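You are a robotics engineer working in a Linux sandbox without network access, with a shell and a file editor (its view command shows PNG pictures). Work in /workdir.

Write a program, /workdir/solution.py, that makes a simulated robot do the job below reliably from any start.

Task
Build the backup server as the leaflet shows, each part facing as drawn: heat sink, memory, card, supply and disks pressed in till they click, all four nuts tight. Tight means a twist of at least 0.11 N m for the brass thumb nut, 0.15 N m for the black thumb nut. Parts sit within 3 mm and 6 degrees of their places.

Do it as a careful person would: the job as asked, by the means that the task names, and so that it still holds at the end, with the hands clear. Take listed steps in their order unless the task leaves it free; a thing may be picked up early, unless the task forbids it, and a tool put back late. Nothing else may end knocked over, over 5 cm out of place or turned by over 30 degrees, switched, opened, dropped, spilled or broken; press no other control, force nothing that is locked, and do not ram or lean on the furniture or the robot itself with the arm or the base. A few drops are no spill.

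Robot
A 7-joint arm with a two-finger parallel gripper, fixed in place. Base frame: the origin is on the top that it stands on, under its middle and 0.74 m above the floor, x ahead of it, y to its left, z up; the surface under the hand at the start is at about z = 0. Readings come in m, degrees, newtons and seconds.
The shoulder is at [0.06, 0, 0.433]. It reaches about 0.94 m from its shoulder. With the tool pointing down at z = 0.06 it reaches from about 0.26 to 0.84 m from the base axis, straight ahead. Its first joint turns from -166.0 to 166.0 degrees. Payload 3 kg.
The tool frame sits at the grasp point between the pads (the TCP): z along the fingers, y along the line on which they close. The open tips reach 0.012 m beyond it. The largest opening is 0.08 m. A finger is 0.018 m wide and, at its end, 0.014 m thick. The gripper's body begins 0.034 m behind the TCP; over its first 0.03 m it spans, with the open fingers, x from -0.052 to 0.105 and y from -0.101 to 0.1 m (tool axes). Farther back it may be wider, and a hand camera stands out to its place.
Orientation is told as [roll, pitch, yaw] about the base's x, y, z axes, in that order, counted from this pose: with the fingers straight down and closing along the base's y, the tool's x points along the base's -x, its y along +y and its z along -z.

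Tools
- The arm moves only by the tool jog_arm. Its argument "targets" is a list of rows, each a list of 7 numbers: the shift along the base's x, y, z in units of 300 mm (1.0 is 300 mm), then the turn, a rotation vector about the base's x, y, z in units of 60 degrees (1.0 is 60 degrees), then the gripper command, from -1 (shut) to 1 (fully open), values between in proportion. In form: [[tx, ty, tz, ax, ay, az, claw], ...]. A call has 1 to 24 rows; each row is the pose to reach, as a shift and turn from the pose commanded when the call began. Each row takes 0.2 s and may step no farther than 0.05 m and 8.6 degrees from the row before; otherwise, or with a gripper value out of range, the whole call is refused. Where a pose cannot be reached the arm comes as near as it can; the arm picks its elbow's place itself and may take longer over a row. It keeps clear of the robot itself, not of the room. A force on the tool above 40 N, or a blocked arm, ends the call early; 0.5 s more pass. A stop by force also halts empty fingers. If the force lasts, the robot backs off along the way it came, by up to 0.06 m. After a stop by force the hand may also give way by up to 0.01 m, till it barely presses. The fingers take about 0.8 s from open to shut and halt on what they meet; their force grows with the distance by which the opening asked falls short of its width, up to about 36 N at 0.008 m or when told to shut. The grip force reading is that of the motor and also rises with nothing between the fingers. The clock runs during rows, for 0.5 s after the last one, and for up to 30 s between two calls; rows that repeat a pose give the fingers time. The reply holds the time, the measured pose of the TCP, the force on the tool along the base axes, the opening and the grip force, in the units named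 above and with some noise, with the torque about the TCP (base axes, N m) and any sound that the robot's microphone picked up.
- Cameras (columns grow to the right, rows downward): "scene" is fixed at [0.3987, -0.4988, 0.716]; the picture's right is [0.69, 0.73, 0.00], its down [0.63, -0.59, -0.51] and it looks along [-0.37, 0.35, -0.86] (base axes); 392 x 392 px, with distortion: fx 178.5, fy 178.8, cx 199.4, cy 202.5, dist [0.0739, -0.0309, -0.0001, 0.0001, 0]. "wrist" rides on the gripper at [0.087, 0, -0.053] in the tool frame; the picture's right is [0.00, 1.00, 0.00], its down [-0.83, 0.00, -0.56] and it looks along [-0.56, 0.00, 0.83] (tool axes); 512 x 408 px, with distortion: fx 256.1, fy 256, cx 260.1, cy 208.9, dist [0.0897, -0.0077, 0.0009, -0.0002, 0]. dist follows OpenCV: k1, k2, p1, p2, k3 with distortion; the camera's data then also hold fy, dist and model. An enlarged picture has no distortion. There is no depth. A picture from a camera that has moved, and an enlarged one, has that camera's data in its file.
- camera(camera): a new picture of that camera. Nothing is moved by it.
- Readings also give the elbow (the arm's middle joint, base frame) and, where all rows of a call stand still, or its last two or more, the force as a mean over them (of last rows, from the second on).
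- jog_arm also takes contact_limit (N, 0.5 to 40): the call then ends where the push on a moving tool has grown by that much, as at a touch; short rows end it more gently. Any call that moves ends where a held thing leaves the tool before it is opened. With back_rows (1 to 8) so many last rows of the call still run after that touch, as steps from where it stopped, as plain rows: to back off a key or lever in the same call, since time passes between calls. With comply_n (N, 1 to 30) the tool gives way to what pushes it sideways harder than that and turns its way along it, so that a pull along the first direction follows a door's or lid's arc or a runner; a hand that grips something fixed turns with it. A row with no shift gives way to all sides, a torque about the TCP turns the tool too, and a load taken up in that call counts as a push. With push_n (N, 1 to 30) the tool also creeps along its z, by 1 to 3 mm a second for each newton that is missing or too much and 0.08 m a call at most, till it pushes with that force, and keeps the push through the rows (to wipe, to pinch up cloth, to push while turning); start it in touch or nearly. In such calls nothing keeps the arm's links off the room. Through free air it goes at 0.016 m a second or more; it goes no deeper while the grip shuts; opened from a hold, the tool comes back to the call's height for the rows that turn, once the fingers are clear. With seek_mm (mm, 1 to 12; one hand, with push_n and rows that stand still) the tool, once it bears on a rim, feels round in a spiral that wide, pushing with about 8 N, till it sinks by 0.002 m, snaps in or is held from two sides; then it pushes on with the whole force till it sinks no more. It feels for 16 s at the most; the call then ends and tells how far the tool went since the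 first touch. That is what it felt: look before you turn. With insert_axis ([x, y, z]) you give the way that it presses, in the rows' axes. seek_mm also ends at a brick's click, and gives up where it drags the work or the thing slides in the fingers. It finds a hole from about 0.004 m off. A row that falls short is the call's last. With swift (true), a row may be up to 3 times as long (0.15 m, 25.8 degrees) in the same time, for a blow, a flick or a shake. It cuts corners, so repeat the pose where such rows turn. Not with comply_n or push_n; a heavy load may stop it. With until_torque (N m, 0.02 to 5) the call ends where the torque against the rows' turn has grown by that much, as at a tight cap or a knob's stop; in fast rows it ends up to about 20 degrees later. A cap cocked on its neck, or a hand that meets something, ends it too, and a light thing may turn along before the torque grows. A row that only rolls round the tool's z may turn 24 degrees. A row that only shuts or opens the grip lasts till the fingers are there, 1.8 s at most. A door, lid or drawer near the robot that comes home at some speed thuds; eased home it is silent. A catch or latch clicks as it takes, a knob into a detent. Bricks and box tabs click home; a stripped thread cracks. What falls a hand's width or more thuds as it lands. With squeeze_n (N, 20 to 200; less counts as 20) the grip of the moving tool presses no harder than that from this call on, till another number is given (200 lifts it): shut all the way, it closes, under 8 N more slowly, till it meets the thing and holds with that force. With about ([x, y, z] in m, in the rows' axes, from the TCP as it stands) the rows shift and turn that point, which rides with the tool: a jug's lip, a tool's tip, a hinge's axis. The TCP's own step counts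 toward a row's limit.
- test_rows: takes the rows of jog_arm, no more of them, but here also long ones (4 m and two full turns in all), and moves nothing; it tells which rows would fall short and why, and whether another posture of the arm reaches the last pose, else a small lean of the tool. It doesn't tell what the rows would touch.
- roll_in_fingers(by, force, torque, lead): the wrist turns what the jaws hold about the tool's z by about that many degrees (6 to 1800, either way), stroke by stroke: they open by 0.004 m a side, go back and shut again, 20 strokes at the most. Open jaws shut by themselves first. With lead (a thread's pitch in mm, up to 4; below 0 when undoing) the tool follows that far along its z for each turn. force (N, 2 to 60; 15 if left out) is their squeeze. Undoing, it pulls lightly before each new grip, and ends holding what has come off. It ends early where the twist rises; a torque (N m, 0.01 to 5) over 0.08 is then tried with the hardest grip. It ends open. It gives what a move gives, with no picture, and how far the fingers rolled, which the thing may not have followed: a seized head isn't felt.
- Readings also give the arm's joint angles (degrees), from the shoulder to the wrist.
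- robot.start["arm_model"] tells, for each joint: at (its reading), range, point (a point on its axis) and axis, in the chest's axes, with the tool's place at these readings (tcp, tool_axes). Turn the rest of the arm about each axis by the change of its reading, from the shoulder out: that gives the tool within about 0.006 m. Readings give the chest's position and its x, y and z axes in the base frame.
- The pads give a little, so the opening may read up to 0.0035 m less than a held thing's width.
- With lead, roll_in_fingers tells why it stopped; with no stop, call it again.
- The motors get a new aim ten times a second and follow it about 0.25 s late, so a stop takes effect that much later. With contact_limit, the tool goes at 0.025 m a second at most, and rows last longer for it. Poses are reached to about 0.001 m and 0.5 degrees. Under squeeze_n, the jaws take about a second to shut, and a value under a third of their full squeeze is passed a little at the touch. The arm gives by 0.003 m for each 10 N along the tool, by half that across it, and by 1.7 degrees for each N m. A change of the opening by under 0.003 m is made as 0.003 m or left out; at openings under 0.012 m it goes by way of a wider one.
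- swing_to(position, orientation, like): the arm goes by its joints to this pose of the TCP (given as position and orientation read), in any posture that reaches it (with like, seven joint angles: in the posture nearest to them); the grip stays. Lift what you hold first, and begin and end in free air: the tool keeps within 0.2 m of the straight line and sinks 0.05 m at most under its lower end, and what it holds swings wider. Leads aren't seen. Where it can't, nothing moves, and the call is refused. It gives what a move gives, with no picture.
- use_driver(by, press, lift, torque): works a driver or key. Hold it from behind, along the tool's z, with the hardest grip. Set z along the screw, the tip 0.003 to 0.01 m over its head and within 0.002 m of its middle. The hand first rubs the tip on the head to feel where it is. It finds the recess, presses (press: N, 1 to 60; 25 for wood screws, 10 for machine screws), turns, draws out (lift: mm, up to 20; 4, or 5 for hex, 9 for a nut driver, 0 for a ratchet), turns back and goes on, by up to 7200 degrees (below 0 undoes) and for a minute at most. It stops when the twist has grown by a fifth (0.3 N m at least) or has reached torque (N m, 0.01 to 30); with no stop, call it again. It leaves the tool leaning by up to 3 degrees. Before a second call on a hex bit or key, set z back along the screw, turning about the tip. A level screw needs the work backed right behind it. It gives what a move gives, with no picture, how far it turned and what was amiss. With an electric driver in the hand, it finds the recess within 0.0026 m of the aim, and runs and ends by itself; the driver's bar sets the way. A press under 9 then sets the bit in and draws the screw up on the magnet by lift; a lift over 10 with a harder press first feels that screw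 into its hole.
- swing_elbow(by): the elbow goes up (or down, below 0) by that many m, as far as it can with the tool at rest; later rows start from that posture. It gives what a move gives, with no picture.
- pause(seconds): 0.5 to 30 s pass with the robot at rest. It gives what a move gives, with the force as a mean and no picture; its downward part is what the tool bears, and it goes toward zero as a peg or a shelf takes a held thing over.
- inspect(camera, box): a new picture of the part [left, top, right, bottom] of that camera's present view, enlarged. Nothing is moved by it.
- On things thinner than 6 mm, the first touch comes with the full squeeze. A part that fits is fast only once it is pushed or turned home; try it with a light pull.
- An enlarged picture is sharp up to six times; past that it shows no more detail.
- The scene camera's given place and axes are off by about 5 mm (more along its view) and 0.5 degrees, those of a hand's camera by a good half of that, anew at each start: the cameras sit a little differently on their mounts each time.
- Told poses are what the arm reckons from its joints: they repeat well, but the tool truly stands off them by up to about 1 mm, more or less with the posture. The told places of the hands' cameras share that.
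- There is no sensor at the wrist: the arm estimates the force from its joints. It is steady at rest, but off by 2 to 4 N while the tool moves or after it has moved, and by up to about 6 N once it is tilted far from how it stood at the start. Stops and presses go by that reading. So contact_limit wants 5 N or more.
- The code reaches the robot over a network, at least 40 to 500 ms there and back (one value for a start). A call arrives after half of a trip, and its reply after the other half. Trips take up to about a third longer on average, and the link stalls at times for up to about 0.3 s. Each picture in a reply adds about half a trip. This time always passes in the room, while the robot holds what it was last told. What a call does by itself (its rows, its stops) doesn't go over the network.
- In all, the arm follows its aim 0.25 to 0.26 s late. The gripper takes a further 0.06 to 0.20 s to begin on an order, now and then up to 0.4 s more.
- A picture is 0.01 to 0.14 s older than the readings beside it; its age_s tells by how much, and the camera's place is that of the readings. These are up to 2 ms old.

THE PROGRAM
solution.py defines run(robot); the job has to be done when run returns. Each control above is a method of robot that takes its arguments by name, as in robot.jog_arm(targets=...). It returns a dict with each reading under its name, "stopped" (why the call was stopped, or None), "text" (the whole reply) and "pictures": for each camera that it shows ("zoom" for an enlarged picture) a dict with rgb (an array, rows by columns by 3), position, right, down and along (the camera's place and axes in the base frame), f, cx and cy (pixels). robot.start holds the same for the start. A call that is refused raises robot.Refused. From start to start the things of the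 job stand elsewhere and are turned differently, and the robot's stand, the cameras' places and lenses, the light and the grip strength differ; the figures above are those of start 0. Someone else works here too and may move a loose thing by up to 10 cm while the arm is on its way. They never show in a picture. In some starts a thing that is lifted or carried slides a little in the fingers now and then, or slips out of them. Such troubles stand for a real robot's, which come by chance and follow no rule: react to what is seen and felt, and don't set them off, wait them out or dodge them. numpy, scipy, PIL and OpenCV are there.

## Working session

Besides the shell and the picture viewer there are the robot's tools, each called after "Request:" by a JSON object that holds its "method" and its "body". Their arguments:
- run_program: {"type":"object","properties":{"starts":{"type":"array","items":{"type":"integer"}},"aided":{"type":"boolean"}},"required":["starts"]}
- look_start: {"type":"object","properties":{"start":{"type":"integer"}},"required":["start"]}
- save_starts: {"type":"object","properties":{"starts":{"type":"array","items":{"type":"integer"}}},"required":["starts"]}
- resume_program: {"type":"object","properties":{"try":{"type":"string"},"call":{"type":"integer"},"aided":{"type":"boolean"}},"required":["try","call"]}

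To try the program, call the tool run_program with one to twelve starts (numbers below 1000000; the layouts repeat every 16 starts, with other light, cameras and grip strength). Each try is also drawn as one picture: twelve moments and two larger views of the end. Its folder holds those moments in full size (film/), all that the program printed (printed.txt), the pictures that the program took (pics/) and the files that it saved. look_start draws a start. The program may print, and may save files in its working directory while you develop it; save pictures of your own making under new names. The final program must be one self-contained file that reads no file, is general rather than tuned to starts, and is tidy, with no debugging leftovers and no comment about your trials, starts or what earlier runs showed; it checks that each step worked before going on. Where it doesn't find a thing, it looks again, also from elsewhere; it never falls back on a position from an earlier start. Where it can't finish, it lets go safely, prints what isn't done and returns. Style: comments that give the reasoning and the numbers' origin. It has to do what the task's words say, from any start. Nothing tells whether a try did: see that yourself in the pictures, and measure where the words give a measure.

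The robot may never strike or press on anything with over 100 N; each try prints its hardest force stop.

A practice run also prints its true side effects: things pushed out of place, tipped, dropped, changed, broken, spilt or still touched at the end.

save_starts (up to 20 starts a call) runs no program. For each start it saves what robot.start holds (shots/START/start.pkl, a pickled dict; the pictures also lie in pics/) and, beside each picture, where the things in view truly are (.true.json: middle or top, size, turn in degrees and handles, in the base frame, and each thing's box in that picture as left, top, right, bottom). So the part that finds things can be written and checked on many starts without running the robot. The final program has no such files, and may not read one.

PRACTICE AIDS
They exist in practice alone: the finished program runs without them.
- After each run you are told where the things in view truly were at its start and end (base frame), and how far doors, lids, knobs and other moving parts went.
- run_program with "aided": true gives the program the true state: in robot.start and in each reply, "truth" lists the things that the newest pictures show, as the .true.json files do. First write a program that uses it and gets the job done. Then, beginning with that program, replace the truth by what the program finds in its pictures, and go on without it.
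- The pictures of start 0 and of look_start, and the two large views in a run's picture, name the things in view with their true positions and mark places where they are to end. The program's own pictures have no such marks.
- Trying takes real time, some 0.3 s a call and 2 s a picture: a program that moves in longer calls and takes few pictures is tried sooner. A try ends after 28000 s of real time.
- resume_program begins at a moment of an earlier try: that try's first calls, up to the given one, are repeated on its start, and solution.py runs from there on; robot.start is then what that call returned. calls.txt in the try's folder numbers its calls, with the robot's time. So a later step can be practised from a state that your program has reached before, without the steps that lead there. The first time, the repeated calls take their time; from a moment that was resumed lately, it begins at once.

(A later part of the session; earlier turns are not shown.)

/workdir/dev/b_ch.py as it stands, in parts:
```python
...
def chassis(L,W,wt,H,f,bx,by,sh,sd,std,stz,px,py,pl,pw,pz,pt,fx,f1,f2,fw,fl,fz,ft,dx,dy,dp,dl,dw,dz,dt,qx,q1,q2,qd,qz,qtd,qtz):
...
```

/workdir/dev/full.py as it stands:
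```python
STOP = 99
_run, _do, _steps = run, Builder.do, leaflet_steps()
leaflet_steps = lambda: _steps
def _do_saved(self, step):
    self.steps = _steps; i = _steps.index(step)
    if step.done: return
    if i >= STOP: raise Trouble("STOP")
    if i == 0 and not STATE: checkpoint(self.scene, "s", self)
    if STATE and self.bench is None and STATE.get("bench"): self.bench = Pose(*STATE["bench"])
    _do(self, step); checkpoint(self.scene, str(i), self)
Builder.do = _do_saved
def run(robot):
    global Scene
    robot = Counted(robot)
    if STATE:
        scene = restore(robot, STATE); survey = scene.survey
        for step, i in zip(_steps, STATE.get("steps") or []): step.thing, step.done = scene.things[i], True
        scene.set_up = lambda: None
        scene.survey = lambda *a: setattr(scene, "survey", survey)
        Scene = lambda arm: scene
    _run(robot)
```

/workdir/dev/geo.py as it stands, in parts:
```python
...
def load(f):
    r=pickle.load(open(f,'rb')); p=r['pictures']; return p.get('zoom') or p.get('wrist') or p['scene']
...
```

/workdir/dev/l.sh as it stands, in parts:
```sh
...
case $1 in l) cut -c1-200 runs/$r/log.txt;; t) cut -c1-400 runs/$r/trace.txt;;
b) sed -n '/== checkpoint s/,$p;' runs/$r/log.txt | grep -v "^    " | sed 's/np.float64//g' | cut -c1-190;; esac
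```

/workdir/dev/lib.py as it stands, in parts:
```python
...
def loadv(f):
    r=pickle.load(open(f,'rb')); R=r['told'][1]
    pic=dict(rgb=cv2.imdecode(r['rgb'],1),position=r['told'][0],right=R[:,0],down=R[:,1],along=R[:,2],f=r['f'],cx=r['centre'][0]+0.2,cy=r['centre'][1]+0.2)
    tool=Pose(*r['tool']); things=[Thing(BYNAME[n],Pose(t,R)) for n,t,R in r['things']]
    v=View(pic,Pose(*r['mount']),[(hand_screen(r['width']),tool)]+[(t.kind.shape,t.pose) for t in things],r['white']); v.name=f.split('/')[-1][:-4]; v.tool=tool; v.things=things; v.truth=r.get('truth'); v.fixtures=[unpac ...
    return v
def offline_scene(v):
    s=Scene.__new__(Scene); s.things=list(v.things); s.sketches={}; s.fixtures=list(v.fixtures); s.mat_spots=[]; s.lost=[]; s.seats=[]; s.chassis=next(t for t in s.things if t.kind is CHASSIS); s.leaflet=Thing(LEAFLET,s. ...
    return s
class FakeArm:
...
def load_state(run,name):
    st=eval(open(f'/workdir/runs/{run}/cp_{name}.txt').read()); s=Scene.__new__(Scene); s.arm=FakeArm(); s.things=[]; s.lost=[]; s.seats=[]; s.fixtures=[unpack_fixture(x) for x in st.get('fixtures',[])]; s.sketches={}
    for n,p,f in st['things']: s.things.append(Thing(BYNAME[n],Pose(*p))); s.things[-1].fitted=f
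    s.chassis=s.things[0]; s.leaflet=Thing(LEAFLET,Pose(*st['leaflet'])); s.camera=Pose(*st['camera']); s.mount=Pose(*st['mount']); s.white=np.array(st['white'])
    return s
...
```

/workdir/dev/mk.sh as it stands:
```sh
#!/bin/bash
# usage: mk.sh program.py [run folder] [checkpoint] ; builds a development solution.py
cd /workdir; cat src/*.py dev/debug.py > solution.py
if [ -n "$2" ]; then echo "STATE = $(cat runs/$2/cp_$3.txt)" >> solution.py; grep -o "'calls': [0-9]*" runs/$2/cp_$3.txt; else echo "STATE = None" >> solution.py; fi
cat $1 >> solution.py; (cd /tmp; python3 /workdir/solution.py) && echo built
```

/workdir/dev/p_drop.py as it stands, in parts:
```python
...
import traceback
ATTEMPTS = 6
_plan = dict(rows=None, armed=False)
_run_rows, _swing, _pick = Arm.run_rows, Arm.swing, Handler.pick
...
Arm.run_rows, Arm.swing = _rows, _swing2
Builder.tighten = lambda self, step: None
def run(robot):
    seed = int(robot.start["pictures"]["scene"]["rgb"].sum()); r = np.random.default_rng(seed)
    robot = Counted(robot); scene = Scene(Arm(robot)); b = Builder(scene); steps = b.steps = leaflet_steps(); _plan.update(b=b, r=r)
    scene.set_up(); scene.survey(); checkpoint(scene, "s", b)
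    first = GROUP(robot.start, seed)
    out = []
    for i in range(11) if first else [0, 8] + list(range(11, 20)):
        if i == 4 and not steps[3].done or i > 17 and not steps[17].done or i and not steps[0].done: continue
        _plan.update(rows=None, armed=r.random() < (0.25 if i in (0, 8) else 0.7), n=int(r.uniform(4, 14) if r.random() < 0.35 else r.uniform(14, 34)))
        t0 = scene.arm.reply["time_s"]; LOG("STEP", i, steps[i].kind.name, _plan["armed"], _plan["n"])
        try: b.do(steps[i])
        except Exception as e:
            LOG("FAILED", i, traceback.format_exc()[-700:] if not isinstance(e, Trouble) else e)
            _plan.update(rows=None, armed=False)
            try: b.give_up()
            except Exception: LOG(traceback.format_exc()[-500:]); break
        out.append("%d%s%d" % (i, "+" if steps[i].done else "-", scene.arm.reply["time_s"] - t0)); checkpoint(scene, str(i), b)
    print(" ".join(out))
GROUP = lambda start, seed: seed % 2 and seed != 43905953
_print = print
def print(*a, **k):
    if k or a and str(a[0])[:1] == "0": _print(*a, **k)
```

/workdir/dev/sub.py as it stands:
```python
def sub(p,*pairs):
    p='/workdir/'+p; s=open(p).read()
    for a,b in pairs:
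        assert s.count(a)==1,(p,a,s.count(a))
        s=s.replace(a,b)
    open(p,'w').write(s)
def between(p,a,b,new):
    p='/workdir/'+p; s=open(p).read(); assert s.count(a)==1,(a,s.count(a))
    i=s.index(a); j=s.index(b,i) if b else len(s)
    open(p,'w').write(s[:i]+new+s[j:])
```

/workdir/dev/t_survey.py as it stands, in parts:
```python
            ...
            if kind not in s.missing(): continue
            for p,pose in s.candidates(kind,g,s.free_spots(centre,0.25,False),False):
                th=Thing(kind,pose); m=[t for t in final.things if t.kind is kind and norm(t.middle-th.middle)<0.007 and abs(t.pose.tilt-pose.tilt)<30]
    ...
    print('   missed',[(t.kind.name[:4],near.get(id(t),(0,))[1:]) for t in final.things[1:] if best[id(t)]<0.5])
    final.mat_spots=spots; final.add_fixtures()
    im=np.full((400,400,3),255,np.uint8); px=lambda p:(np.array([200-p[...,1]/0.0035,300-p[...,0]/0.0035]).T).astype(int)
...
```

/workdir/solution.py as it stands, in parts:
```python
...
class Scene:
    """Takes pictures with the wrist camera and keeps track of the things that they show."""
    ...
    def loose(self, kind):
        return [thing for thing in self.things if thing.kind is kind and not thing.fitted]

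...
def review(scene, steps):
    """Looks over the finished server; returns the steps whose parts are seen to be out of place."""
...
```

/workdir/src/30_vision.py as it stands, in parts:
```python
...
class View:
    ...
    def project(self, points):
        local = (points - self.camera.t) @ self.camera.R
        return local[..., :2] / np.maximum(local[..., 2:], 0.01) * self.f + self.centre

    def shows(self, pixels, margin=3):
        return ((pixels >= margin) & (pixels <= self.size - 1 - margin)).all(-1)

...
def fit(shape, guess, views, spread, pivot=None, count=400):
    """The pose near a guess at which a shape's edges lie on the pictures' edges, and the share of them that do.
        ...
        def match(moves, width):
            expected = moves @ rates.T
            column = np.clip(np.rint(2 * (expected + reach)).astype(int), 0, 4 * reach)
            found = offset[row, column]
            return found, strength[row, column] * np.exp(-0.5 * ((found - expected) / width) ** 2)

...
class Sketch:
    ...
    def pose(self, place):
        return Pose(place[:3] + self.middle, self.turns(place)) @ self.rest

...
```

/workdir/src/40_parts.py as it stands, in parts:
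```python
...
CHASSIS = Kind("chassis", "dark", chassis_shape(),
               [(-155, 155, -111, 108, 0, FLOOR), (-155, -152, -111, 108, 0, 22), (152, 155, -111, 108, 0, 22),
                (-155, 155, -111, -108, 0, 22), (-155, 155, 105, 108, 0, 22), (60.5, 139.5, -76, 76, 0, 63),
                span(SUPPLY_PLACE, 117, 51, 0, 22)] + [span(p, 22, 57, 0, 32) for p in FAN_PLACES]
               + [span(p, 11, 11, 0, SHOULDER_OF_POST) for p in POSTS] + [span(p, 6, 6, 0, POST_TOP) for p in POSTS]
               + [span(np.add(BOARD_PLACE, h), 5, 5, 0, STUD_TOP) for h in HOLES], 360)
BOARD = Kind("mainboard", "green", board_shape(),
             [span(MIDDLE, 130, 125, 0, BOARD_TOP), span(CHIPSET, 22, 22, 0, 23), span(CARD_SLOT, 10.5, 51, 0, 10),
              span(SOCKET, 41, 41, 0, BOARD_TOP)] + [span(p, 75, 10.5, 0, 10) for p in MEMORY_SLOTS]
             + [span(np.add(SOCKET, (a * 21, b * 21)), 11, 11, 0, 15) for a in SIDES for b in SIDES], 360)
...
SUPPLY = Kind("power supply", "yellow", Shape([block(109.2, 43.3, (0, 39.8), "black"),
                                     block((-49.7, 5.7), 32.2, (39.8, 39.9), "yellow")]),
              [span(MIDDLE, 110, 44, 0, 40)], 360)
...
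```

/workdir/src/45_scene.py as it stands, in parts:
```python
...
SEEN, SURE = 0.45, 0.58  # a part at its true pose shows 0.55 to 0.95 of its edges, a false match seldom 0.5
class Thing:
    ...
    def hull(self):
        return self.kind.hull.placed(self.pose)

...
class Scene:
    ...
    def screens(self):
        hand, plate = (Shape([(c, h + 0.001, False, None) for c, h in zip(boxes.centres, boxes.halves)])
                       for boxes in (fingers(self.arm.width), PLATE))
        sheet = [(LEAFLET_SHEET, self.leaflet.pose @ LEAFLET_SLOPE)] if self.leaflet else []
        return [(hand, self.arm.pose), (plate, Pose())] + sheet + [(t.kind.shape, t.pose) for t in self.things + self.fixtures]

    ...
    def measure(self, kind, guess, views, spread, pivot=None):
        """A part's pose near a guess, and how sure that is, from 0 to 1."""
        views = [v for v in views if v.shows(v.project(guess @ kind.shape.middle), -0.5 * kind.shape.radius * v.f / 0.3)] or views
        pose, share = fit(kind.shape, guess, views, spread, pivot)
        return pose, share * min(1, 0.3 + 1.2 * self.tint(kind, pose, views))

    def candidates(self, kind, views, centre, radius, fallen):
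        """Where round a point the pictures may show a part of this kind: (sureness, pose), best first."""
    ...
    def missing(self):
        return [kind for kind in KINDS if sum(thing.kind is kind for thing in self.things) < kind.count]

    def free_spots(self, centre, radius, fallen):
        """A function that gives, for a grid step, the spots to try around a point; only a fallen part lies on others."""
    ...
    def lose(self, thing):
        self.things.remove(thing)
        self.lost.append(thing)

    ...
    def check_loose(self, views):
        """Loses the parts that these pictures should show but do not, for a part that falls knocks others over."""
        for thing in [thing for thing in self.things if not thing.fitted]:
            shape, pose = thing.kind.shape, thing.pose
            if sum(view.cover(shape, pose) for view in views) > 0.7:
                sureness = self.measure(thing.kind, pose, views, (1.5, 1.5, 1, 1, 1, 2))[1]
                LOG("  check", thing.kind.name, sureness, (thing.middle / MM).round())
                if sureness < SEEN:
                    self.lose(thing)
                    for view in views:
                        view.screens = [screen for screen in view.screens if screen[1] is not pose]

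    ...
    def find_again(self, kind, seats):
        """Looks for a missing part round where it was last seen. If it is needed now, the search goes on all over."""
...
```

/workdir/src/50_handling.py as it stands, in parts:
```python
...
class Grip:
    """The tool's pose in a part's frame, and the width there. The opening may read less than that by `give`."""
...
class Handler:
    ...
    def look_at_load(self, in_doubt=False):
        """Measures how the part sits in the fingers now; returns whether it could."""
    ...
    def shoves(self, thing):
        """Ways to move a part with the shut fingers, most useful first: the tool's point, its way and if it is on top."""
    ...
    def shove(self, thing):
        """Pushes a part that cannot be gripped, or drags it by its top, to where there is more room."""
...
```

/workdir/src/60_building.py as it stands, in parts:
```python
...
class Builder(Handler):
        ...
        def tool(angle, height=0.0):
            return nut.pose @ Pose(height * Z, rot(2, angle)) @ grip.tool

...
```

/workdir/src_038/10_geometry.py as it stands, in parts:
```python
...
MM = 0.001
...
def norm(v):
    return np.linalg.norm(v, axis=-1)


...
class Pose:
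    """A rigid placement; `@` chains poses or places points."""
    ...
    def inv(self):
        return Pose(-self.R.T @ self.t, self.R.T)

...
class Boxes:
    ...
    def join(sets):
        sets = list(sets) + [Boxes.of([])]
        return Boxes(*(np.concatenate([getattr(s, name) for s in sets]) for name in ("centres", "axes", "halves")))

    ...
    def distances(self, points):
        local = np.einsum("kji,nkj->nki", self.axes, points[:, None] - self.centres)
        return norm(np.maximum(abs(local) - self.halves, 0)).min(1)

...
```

```bash
cd /workdir; cat > /tmp/e.py <<'E'
exec(open('/workdir/dev/sub.py').read())
sub('src/45_scene.py',('''                if sureness < SEEN:
                    self.lose(thing)''','''                if sureness < 0.35:  # from afar, a thin part in its holder shows little more than that
                    self.lose(thing)'''))
sub('dev/t_survey.py',("s.candidates(kind,g,s.free_spots(centre,0.25,False),False)","s.candidates(kind,g,centre,0.25,False)"))
between('dev/t_survey.py','    final.mat_spots=spots',None,'')
E
python3 /tmp/e.py; cat > dev/t_close.py <<'E'
exec(open('/workdir/dev/lib.py').read())
# regression: the close-ups of the survey and of the build, with the sureness they got then and get now
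import re
LOG=lambda *a: None
for run in sys.argv[1:]:
    L=open(f'/workdir/runs/{run}/log.txt').read().split('\n'); out={}
    for k,l in enumerate(L):
        m=re.match(r"  (base|seated|nut|load|review [a-z ]+) (v\d+) ([\d.]+)",l)
        if not m or m[1]=='nut' and k%3: continue
        v=loadv(f'/workdir/runs/{run}/{m[2]}.pkl'); s=offline_scene(v); c=v.camera
        ths=sorted(v.things,key=lambda t:norm(np.cross(t.middle-c.t,c.R[:,2]))+0.1*norm(t.middle-c.t))
        if m[1]=='base':
            t=[t for t in ths if t.kind in (CHASSIS,BOARD) and norm(t.middle-s.chassis.middle)<0.12]
            new=max(fit(x.kind.shape,x.pose,[v],(1.5,1.5,.7,.2,.2,.5))[1] for x in t); name='base'
        else:
            t=min([t for t in v.things if t.kind is not CHASSIS and v.shows(v.project(t.middle),-100)],key=lambda t:norm(np.cross(t.middle-c.t,c.R[:,2])) if m[1][0]=='r' else t.hull.distances((v.tool@Pose((0.006 if m[1]=='load' else 0.056)*Z)).t[None])[0]+0.1*norm(t.middle-v.tool.t),default=None)
            if t is None: continue
            if m[1]=='load': v.screens=[x for x in v.screens if x[1] is not t.pose]
            new=s.measure(t.kind,t.pose,[v],(1.2,1.2,1,.7,.7,2))[1]; name=m[1].split()[0]+' '+t.kind.name[:6]
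        out.setdefault(name,[]).append((float(m[3]),new))
    pickle.dump(out,open(f'/tmp/close_{run}.pkl','wb'))
E
export OPENBLAS_NUM_THREADS=1; (python3 dev/t_close.py 036_start0 036_start1 036_start8 > /tmp/a.txt 2>&1 & python3 dev/t_close.py 036_start13 038_start10 038_start15 036_start9 > /tmp/b.txt 2>&1; wait); cat /tmp/a.txt /tmp/b.txt; python3 - <<'E'
import pickle,glob,numpy as np
o={}
for f in glob.glob('/tmp/close_*.pkl'):
    for k,v in pickle.load(open(f,'rb')).items(): o.setdefault(k,[]).extend(v)
print(' | '.join('%s n%d %.2f>%.2f min %.2f>%.2f'%(k,len(v),*np.median(v,0),*np.min(v,0)) for k,v in sorted(o.items())))
E
(python3 dev/t_survey.py 036_start1 036_start9 038_start12 038_start11 > /tmp/a.txt 2>&1 & python3 dev/t_survey.py 036_start2 036_start13 038_start14 036_start7 > /tmp/b.txt 2>&1; wait); cat /tmp/a.txt /tmp/b.txt | sed 's/np.float64//g'
```

```text
base n185 0.70>0.74 min 0.57>0.38 | load black  n12 0.75>0.78 min 0.53>0.71 | load blue d n23 0.77>0.78 min 0.30>0.32 | load brass  n25 0.72>0.74 min 0.10>0.24 | load card n6 0.77>0.71 min 0.73>0.65 | load clamp  n5 0.88>0.88 min 0.83>0.83 | load fan n16 0.79>0.77 min 0.13>0.21 | load heat s n11 0.83>0.75 min 0.54>0.46 | load mainbo n7 0.71>0.69 min 0.60>0.59 | load memory n11 0.63>0.63 min 0.51>0.48 | load orange n12 0.77>0.77 min 0.67>0.69 | load power  n7 0.79>0.79 min 0.51>0.52 | load proces n7 0.72>0.66 min 0.62>0.53 | nut black  n9 0.78>0.80 min 0.67>0.70 | nut brass  n13 0.76>0.78 min 0.65>0.67 | review blue d n13 0.77>0.57 min 0.58>0.00 | review card n2 0.73>0.75 min 0.73>0.72 | review clamp  n24 0.69>0.97 min 0.56>0.93 | review fan n7 0.87>0.87 min 0.83>0.84 | review mainbo n8 0.78>0.71 min 0.67>0.33 | review memory n22 0.81>0.66 min 0.44>0.00 | seated black  n10 0.80>0.79 min 0.63>0.65 |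 seated blue d n23 0.71>0.69 min 0.67>0.64 | seated brass  n12 0.75>0.76 min 0.66>0.66 | seated card n6 0.72>0.70 min 0.71>0.67 | seated clamp  n5 0.91>0.84 min 0.90>0.83 | seated fan n12 0.90>0.91 min 0.74>0.78 | seated heat s n6 0.86>0.79 min 0.76>0.73 | seated mainbo n7 0.70>0.69 min 0.66>0.67 | seated memory n11 0.71>0.70 min 0.59>0.58 | seated orange n12 0.71>0.70 min 0.64>0.64 | seated power  n7 0.85>0.85 min 0.79>0.78 | seated proces n6 0.75>0.78 min 0.64>0.63
036_start1 5 22 pow0.68 ora0.78 ora0.75 blu0.80 blu0.80 blu0.79 blu0.73 fan0.87 fan0.81 bla0.85 bla0.86 cla0.89 mai0.74 hea0.00 car0.76 mem0.61 mem0.67 pro0.72 bra0.82 bra0.73 FALSE 18 [('heat ', 0.75), ('heat ', 0.75), ('black', 0.74), ('proce', 0.74)]
   missed [('heat', ([7.0, -1.0, 2.0], 0.7, 'v031'))]
036_start9 4 19 pow0.71 cla0.72 ora0.78 ora0.77 blu0.81 blu0.77 blu0.76 blu0.72 fan0.88 fan0.83 bla0.83 bla0.85 mai0.74 hea0.80 car0.73 mem0.63 mem0.51 pro0.75 bra0.86 bra0.72 FALSE 6 [('proce', 0.77), ('brass', 0.5), ('brass', 0.5), ('fan', 0.47)]
   missed []
038_start12 4 20 pow0.79 ora0.82 ora0.76 blu0.83 blu0.80 blu0.79 blu0.74 fan0.89 fan0.84 bra0.73 bla0.91 bla0.85 cla0.00 mai0.79 car0.77 mem0.66 mem0.00 pro0.80 bra0.85 hea0.74 FALSE 19 [('brass', 0.83), ('proce', 0.77), ('blue ', 0.76), ('black', 0.69)]
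   missed [('clam', ([4.0, -3.0, -7.0], 0.65, 'v023')), ('memo', ([0.0, 1.0, -9.0], 0.57, 'v028'))]
038_start11 3 19 pow0.68 cla0.63 ora0.76 ora0.73 blu0.77 blu0.77 blu0.76 blu0.71 fan0.91 fan0.81 bla0.84 bla0.80 mai0.74 hea0.76 car0.54 mem0.65 mem0.00 pro0.72 bra0.83 bra0.83 FALSE 10 [('black', 0.81), ('card', 0.73), ('memor', 0.6), ('memor', 0.58)]
   missed [('memo', ([-1.0, 8.0, -1.0], 0.55, 'v030'))]
036_start2 5 23 pow0.71 ora0.80 ora0.73 blu0.79 blu0.80 blu0.74 blu0.00 fan0.82 fan0.76 bla0.74 bla0.74 cla0.87 mai0.71 hea0.78 car0.74 mem0.60 pro0.68 bra0.80 bra0.65 mem0.66 FALSE 23 [('heat ', 0.81), ('proce', 0.74), ('clamp', 0.73), ('clamp', 0.73)]
   missed [('blue', ([-1.0, -27.0, 1.0], 0.47, 'v006'))]
036_start13 13 51 pow0.67 cla0.70 ora0.78 ora0.75 blu0.81 blu0.77 blu0.77 fan0.84 fan0.77 bla0.86 blu0.61 mai0.71 hea0.77 car0.75 mem0.64 mem0.50 pro0.72 bra0.72 bra0.63 FALSE 129 [('black', 0.84), ('black', 0.83), ('black', 0.81), ('black', 0.81)]
   missed []
038_start14 6 25 pow0.61 ora0.75 ora0.73 blu0.76 blu0.74 blu0.73 blu0.72 fan0.80 fan0.73 bla0.81 bla0.65 cla0.88 mai0.69 car0.68 mem0.55 mem0.00 pro0.67 bra0.79 bra0.64 hea0.75 FALSE 11 [('proce', 0.68), ('proce', 0.58), ('proce', 0.58), ('memor', 0.56)]
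   missed [('memo', ([0.0, -0.0, -8.0], 0.56, 'v031'))]
036_start7 5 22 pow0.82 ora0.82 ora0.78 blu0.81 blu0.81 blu0.81 blu0.79 fan0.83 fan0.83 bla0.85 bla0.83 cla0.90 mai0.75 hea0.36 car0.73 mem0.60 mem0.59 pro0.73 bra0.81 bra0.82 FALSE 29 [('heat ', 0.78), ('heat ', 0.78), ('black', 0.77), ('proce', 0.74)]
   missed [('heat', ([8.0, -1.0, 3.0], 0.68, 'v035'))]
```

```bash
cd /workdir; cat > dev/t_shove.py <<'E'
exec(open('/workdir/dev/lib.py').read())
FakeArm.can_reach=lambda *a:True
class Stop(Exception): pass
ims=[]
for run,cp,name in (('038_start15','5','memory module'),('038_start14','8','power supply')):
    s=load_state(run,cp); b=Builder(s); t=[x for x in s.things if x.kind.name==name and x.pose.tilt>30][0]; t0=time.time()
    def stop(*a): raise Stop
    s.arm.set_opening=stop
    c=s.chassis.pose.inv
    print(name,(c@t.middle)/MM,[((c.R@w)/MM).round().tolist()+[top] for p,w,top in b.shoves(t)[:9:3]])
    try: b.shove(t)
    except Stop: pass
    except Trouble as e: print(e)
    print(round(time.time()-t0))
E
export OPENBLAS_NUM_THREADS=1; python3 dev/t_shove.py
```

```text
memory module [-193.95    46.862   14.98 ] [[-19.0, 10.0, 0.0, False], [-14.0, 15.0, 0.0, False], [-13.0, 7.0, 0.0, True]]
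shove memory module [319.488 235.488  27.145] [19.734  7.182  0.   ] False 0 0
0
power supply [-59.803 106.371  41.572] [[-58.0, -32.0, -0.0, False], [-45.0, -25.0, -0.0, False], [-24.0, -27.0, -0.0, False]]
shove power supply [377.734  83.208  77.736] [-30.     51.962   0.   ] True 0 0
1
```

```bash
cd /workdir; cat > dev/t_smoke.py <<'E'
exec(open('/workdir/dev/lib.py').read())
_calls=[0]
run='038_start3'; s=load_state(run,'0'); b=Builder(s)
def ld(n,thing=None):
    v=loadv(f'/workdir/runs/{run}/v{n:03d}.pkl'); v.screens=v.screens[:1]+s.screens()[1:]; return v
s.arm.width=0; s.arm.set_opening=lambda *a:None; s.go_look=lambda *a:True
s.things=[t for t in s.things if t.kind is not SUPPLY or s.lost.append(t)]
q=itertools.cycle([59,63]); s.quarters=lambda:[ld(n+k) for n in [next(q)] for k in range(4)]
c=itertools.cycle([59,63])
def cu(points,m,sought=None):
    n=next(c); return max((ld(n+k) for k in range(4)),key=lambda v:v.shows(v.project(points)).sum())
s.close_up=cu
s.find_again(SUPPLY,[s.lost[0].pose]); print([(t.kind.name,(t.middle/MM).round(),round(t.pose.tilt)) for t in s.things if t.views],[k.name for k in s.missing()])
# the in-hand correction
for run,n in (('038_start14',100),('038_start15',104),('036_start0',71),('038_start15',125)):
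    v=loadv(f'/workdir/runs/{run}/v{n:03d}.pkl'); s=offline_scene(v); s.arm=FakeArm(); b=Builder(s); s.arm.pose=v.tool; s.arm.width=v.width; s.arm.has_lost_load=False
    t=min(s.things[1:],key=lambda t:norm(t.middle-v.tool.t)); v.screens=[x for x in v.screens if x[1] is not t.pose]; p0=t.pose
    b.held=t; b.taken=t.pose.inv@v.tool; b.grip=Grip(b.taken,v.width); s.close_up=lambda *a:v; b.look_at_load(); print('=>',(p0.inv@t.pose).t/MM)
E
export OPENBLAS_NUM_THREADS=1; python3 dev/t_smoke.py 2>&1 | grep -v -E "examine|check|edges" | cut -c1-200; python3 dev/lint.py | head
```

```text
  closer v059 2 0.05 0.05 [ 186. -297.   28.] -90 0
 hunch v059 power supply 0.66 [ 313. -252.   44.] -89 32
  closer v061 2 0.74 0.63 [ 313. -252.   44.] -89 32
  closer v061 2 0.57 0.57 [ 312. -253.   43.] -89 115
  closer v061 2 0.74 0.63 [ 313. -252.   44.] -89 32
 hunch v059 orange disk 0.75 [ 349. -275.   67.] -90 7
  closer v061 2 0.76 0.76 [ 349. -275.   67.] -90 7
  closer v061 2 0.44 0.37 [ 360. -271.   84.] 90 19
  closer v061 2 0.76 0.76 [ 349. -275.   67.] -90 7
 hunch v059 fan 0.77 [ 273. -314.   34.] 90 90
  closer v061 2 0.78 0.78 [ 273. -314.   34.] 90 11
  closer v061 2 0.76 0.76 [ 273. -314.   34.] -90 11
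  closer v061 2 0.78 0.78 [ 273. -314.   34.] 90 11
 hunch v059 fan 0.77 [ 269. -271.   31.] -101 90
  closer v059 2 0.24 0.24 [ 268. -270.   19.] 178 65
  closer v059 2 0.30 0.26 [ 260. -272.   69.] 17 81
  closer v059 2 0.75 0.75 [ 270. -271.   31.] -97 68
[('power supply', array([ 313., -252.,   44.]), 32), ('orange disk', array([ 349., -275.,   67.]), 7), ('fan', array([ 273., -314.,   34.]), 11), ('fan', array([ 270., -271.,   31.]), 68)] []
  load v100 0.52 [ 1.865  0.286 -0.768] [-0.186 -0.107  0.235]
  depth -1.88 1.20
=> [ 0.318  0.25  -1.836]
  load v104 0.63 [1.044 0.156 0.637] [-0.383 -0.828 -0.004]
  depth -1.00 1.32
=> [0.23  0.16  0.048]
  load v071 0.63 [ 0.079 -0.55   0.227] [ 0.289 -0.043 -0.361]
  depth -0.07 1.35
=> [ 0.021 -0.551  0.182]
  load v125 0.63 [-0.145 -0.245 -0.219] [0.125 0.081 0.142]
  depth -0.26 0.85
=> [-0.143 -0.037 -0.371]Traceback (most recent call last):
  File "/workdir/dev/lint.py", line 2, in <module>
    f=sys.argv[1]; src=open(f).read(); top=symtable.symtable(src,f,'exec'); defined={s.get_name() for s in top.get_symbols() if s.is_assigned() or s.is_imported() or s.is_namespace()}|set(dir(builtins))
      ~~~~~~~~^^^
IndexError: list index out of range
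```

```bash
cd /workdir; cat > /tmp/e.py <<'E'
exec(open('/workdir/dev/sub.py').read())
import shutil; shutil.copy('/workdir/dev/p_drop.py','/workdir/dev/p_mixed.py')
sub('dev/p_mixed.py',('ATTEMPTS = 6\n','ATTEMPTS = 9\n'),
('Builder.tighten = lambda self, step: None\n','''_find = Scene.find_again
def _find2(self, kind, seats):
    _find(self, kind, seats)
    if _plan.pop("shove", False):
        for t in self.loose(kind):
            if t.views and t.pose.tilt > 45: t.attempts = 3; LOG("FORCED SHOVE")
Scene.find_again = _find2
'''),
('steps = b.steps = leaflet_steps()','steps = b.steps'),
('    first = GROUP(robot.start, seed)\n',''),
('for i in range(11) if first else [0, 8] + list(range(11, 20)):','for i in range(20):'),
('armed=r.random() < (0.25 if i in (0, 8) else 0.7)','shove=r.random() < 0.5, armed=r.random() < (0.08 if i in (0, 8) else 0.17)'),
('''    print(" ".join(out))''','''        if sum("-" in o for o in out) > 1: break
    else: LOG("REVIEW", [s.kind.name for s in review(scene, [s for s in steps if s.done])])
    print(" ".join(out))'''),
('GROUP = lambda start, seed: seed % 2 and seed != 43905953\n',''))
sub('dev/debug.py',('''_run, _do, _steps = run, Builder.do, leaflet_steps()
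leaflet_steps = lambda: _steps
''','''_run, _do, _steps = run, Builder.do, leaflet_steps()
leaflet_steps = lambda: _steps
'''),('self.steps = _steps; i =','i ='))
E
python3 /tmp/e.py; dev/mk.sh dev/p_mixed.py; python3 dev/lint.py solution.py | head; rm -rf src_039; cp -r src src_039
```

```text
built
unused name in genexpr
unused half in fingers
unused steps in fingers
unused bearings in routes
unused radii in routes
unused bulge in routes
unused level in routes
unused lean in routes
unused i in genexpr
unused spread in outline
Traceback (most recent call last):
  File "/tmp/e.py", line 20, in <module>
    sub('dev/debug.py',('''_run, _do, _steps = run, Builder.do, leaflet_steps()
    ~~~^^^^^^^^^^^^^^^^^^^^^^^^^^^^^^^^^^^^^^^^^^^^^^^^^^^^^^^^^^^^^^^^^^^^^^^^
    leaflet_steps = lambda: _steps
    ^^^^^^^^^^^^^^^^^^^^^^^^^^^^^^
    ''','''_run, _do, _steps = run, Builder.do, leaflet_steps()
    ^^^^^^^^^^^^^^^^^^^^^^^^^^^^^^^^^^^^^^^^^^^^^^^^^^^^^^^^^^^
    leaflet_steps = lambda: _steps
    ^^^^^^^^^^^^^^^^^^^^^^^^^^^^^^
    '''),('self.steps = _steps; i =','i ='))
    ^^^^^^^^^^^^^^^^^^^^^^^^^^^^^^^^^^^^^^^^
  File "<string>", line 4, in sub
AssertionError: ('/workdir/dev/debug.py', '_run, _do, _steps = run, Builder.do, leaflet_steps()\nleaflet_steps = lambda: _steps\n', 0)
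```

```bash
cd /workdir; sed -i 's/self.steps = _steps; i =/i =/' dev/full.py; dev/mk.sh dev/p_mixed.py; python3 dev/lint.py solution.py | grep -v "^unused" | head; tail -32 dev/p_mixed.py | head -28
```

```text
built
once STATE
once Y
once restore
        _swing(self, self.q + (goal - self.q) * _plan["r"].uniform(0.1, 0.9)); _drop(self, [self.aim])
    return _swing(self, goal)
Arm.run_rows, Arm.swing = _rows, _swing2
_find = Scene.find_again
def _find2(self, kind, seats):
    _find(self, kind, seats)
    if _plan.pop("shove", False):
        for t in self.loose(kind):
            if t.views and t.pose.tilt > 45: t.attempts = 3; LOG("FORCED SHOVE")
Scene.find_again = _find2
def run(robot):
    seed = int(robot.start["pictures"]["scene"]["rgb"].sum()); r = np.random.default_rng(seed)
    robot = Counted(robot); scene = Scene(Arm(robot)); b = Builder(scene); steps = b.steps; _plan.update(b=b, r=r)
    scene.set_up(); scene.survey(); checkpoint(scene, "s", b)
    out = []
    for i in range(20):
        if i == 4 and not steps[3].done or i > 17 and not steps[17].done or i and not steps[0].done: continue
        _plan.update(rows=None, shove=r.random() < 0.5, armed=r.random() < (0.08 if i in (0, 8) else 0.17), n=int(r.uniform(4, 14) if r.random() < 0.35 else r.uniform(14, 34)))
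        t0 = scene.arm.reply["time_s"]; LOG("STEP", i, steps[i].kind.name, _plan["armed"], _plan["n"])
        try: b.do(steps[i])
        except Exception as e:
            LOG("FAILED", i, traceback.format_exc()[-700:] if not isinstance(e, Trouble) else e)
            _plan.update(rows=None, armed=False)
            try: b.give_up()
            except Exception: LOG(traceback.format_exc()[-500:]); break
        out.append("%d%s%d" % (i, "+" if steps[i].done else "-", scene.arm.reply["time_s"] - t0)); checkpoint(scene, str(i), b)
        if sum("-" in o for o in out) > 1: break
    else: LOG("REVIEW", [s.kind.name for s in review(scene, [s for s in steps if s.done])])
```

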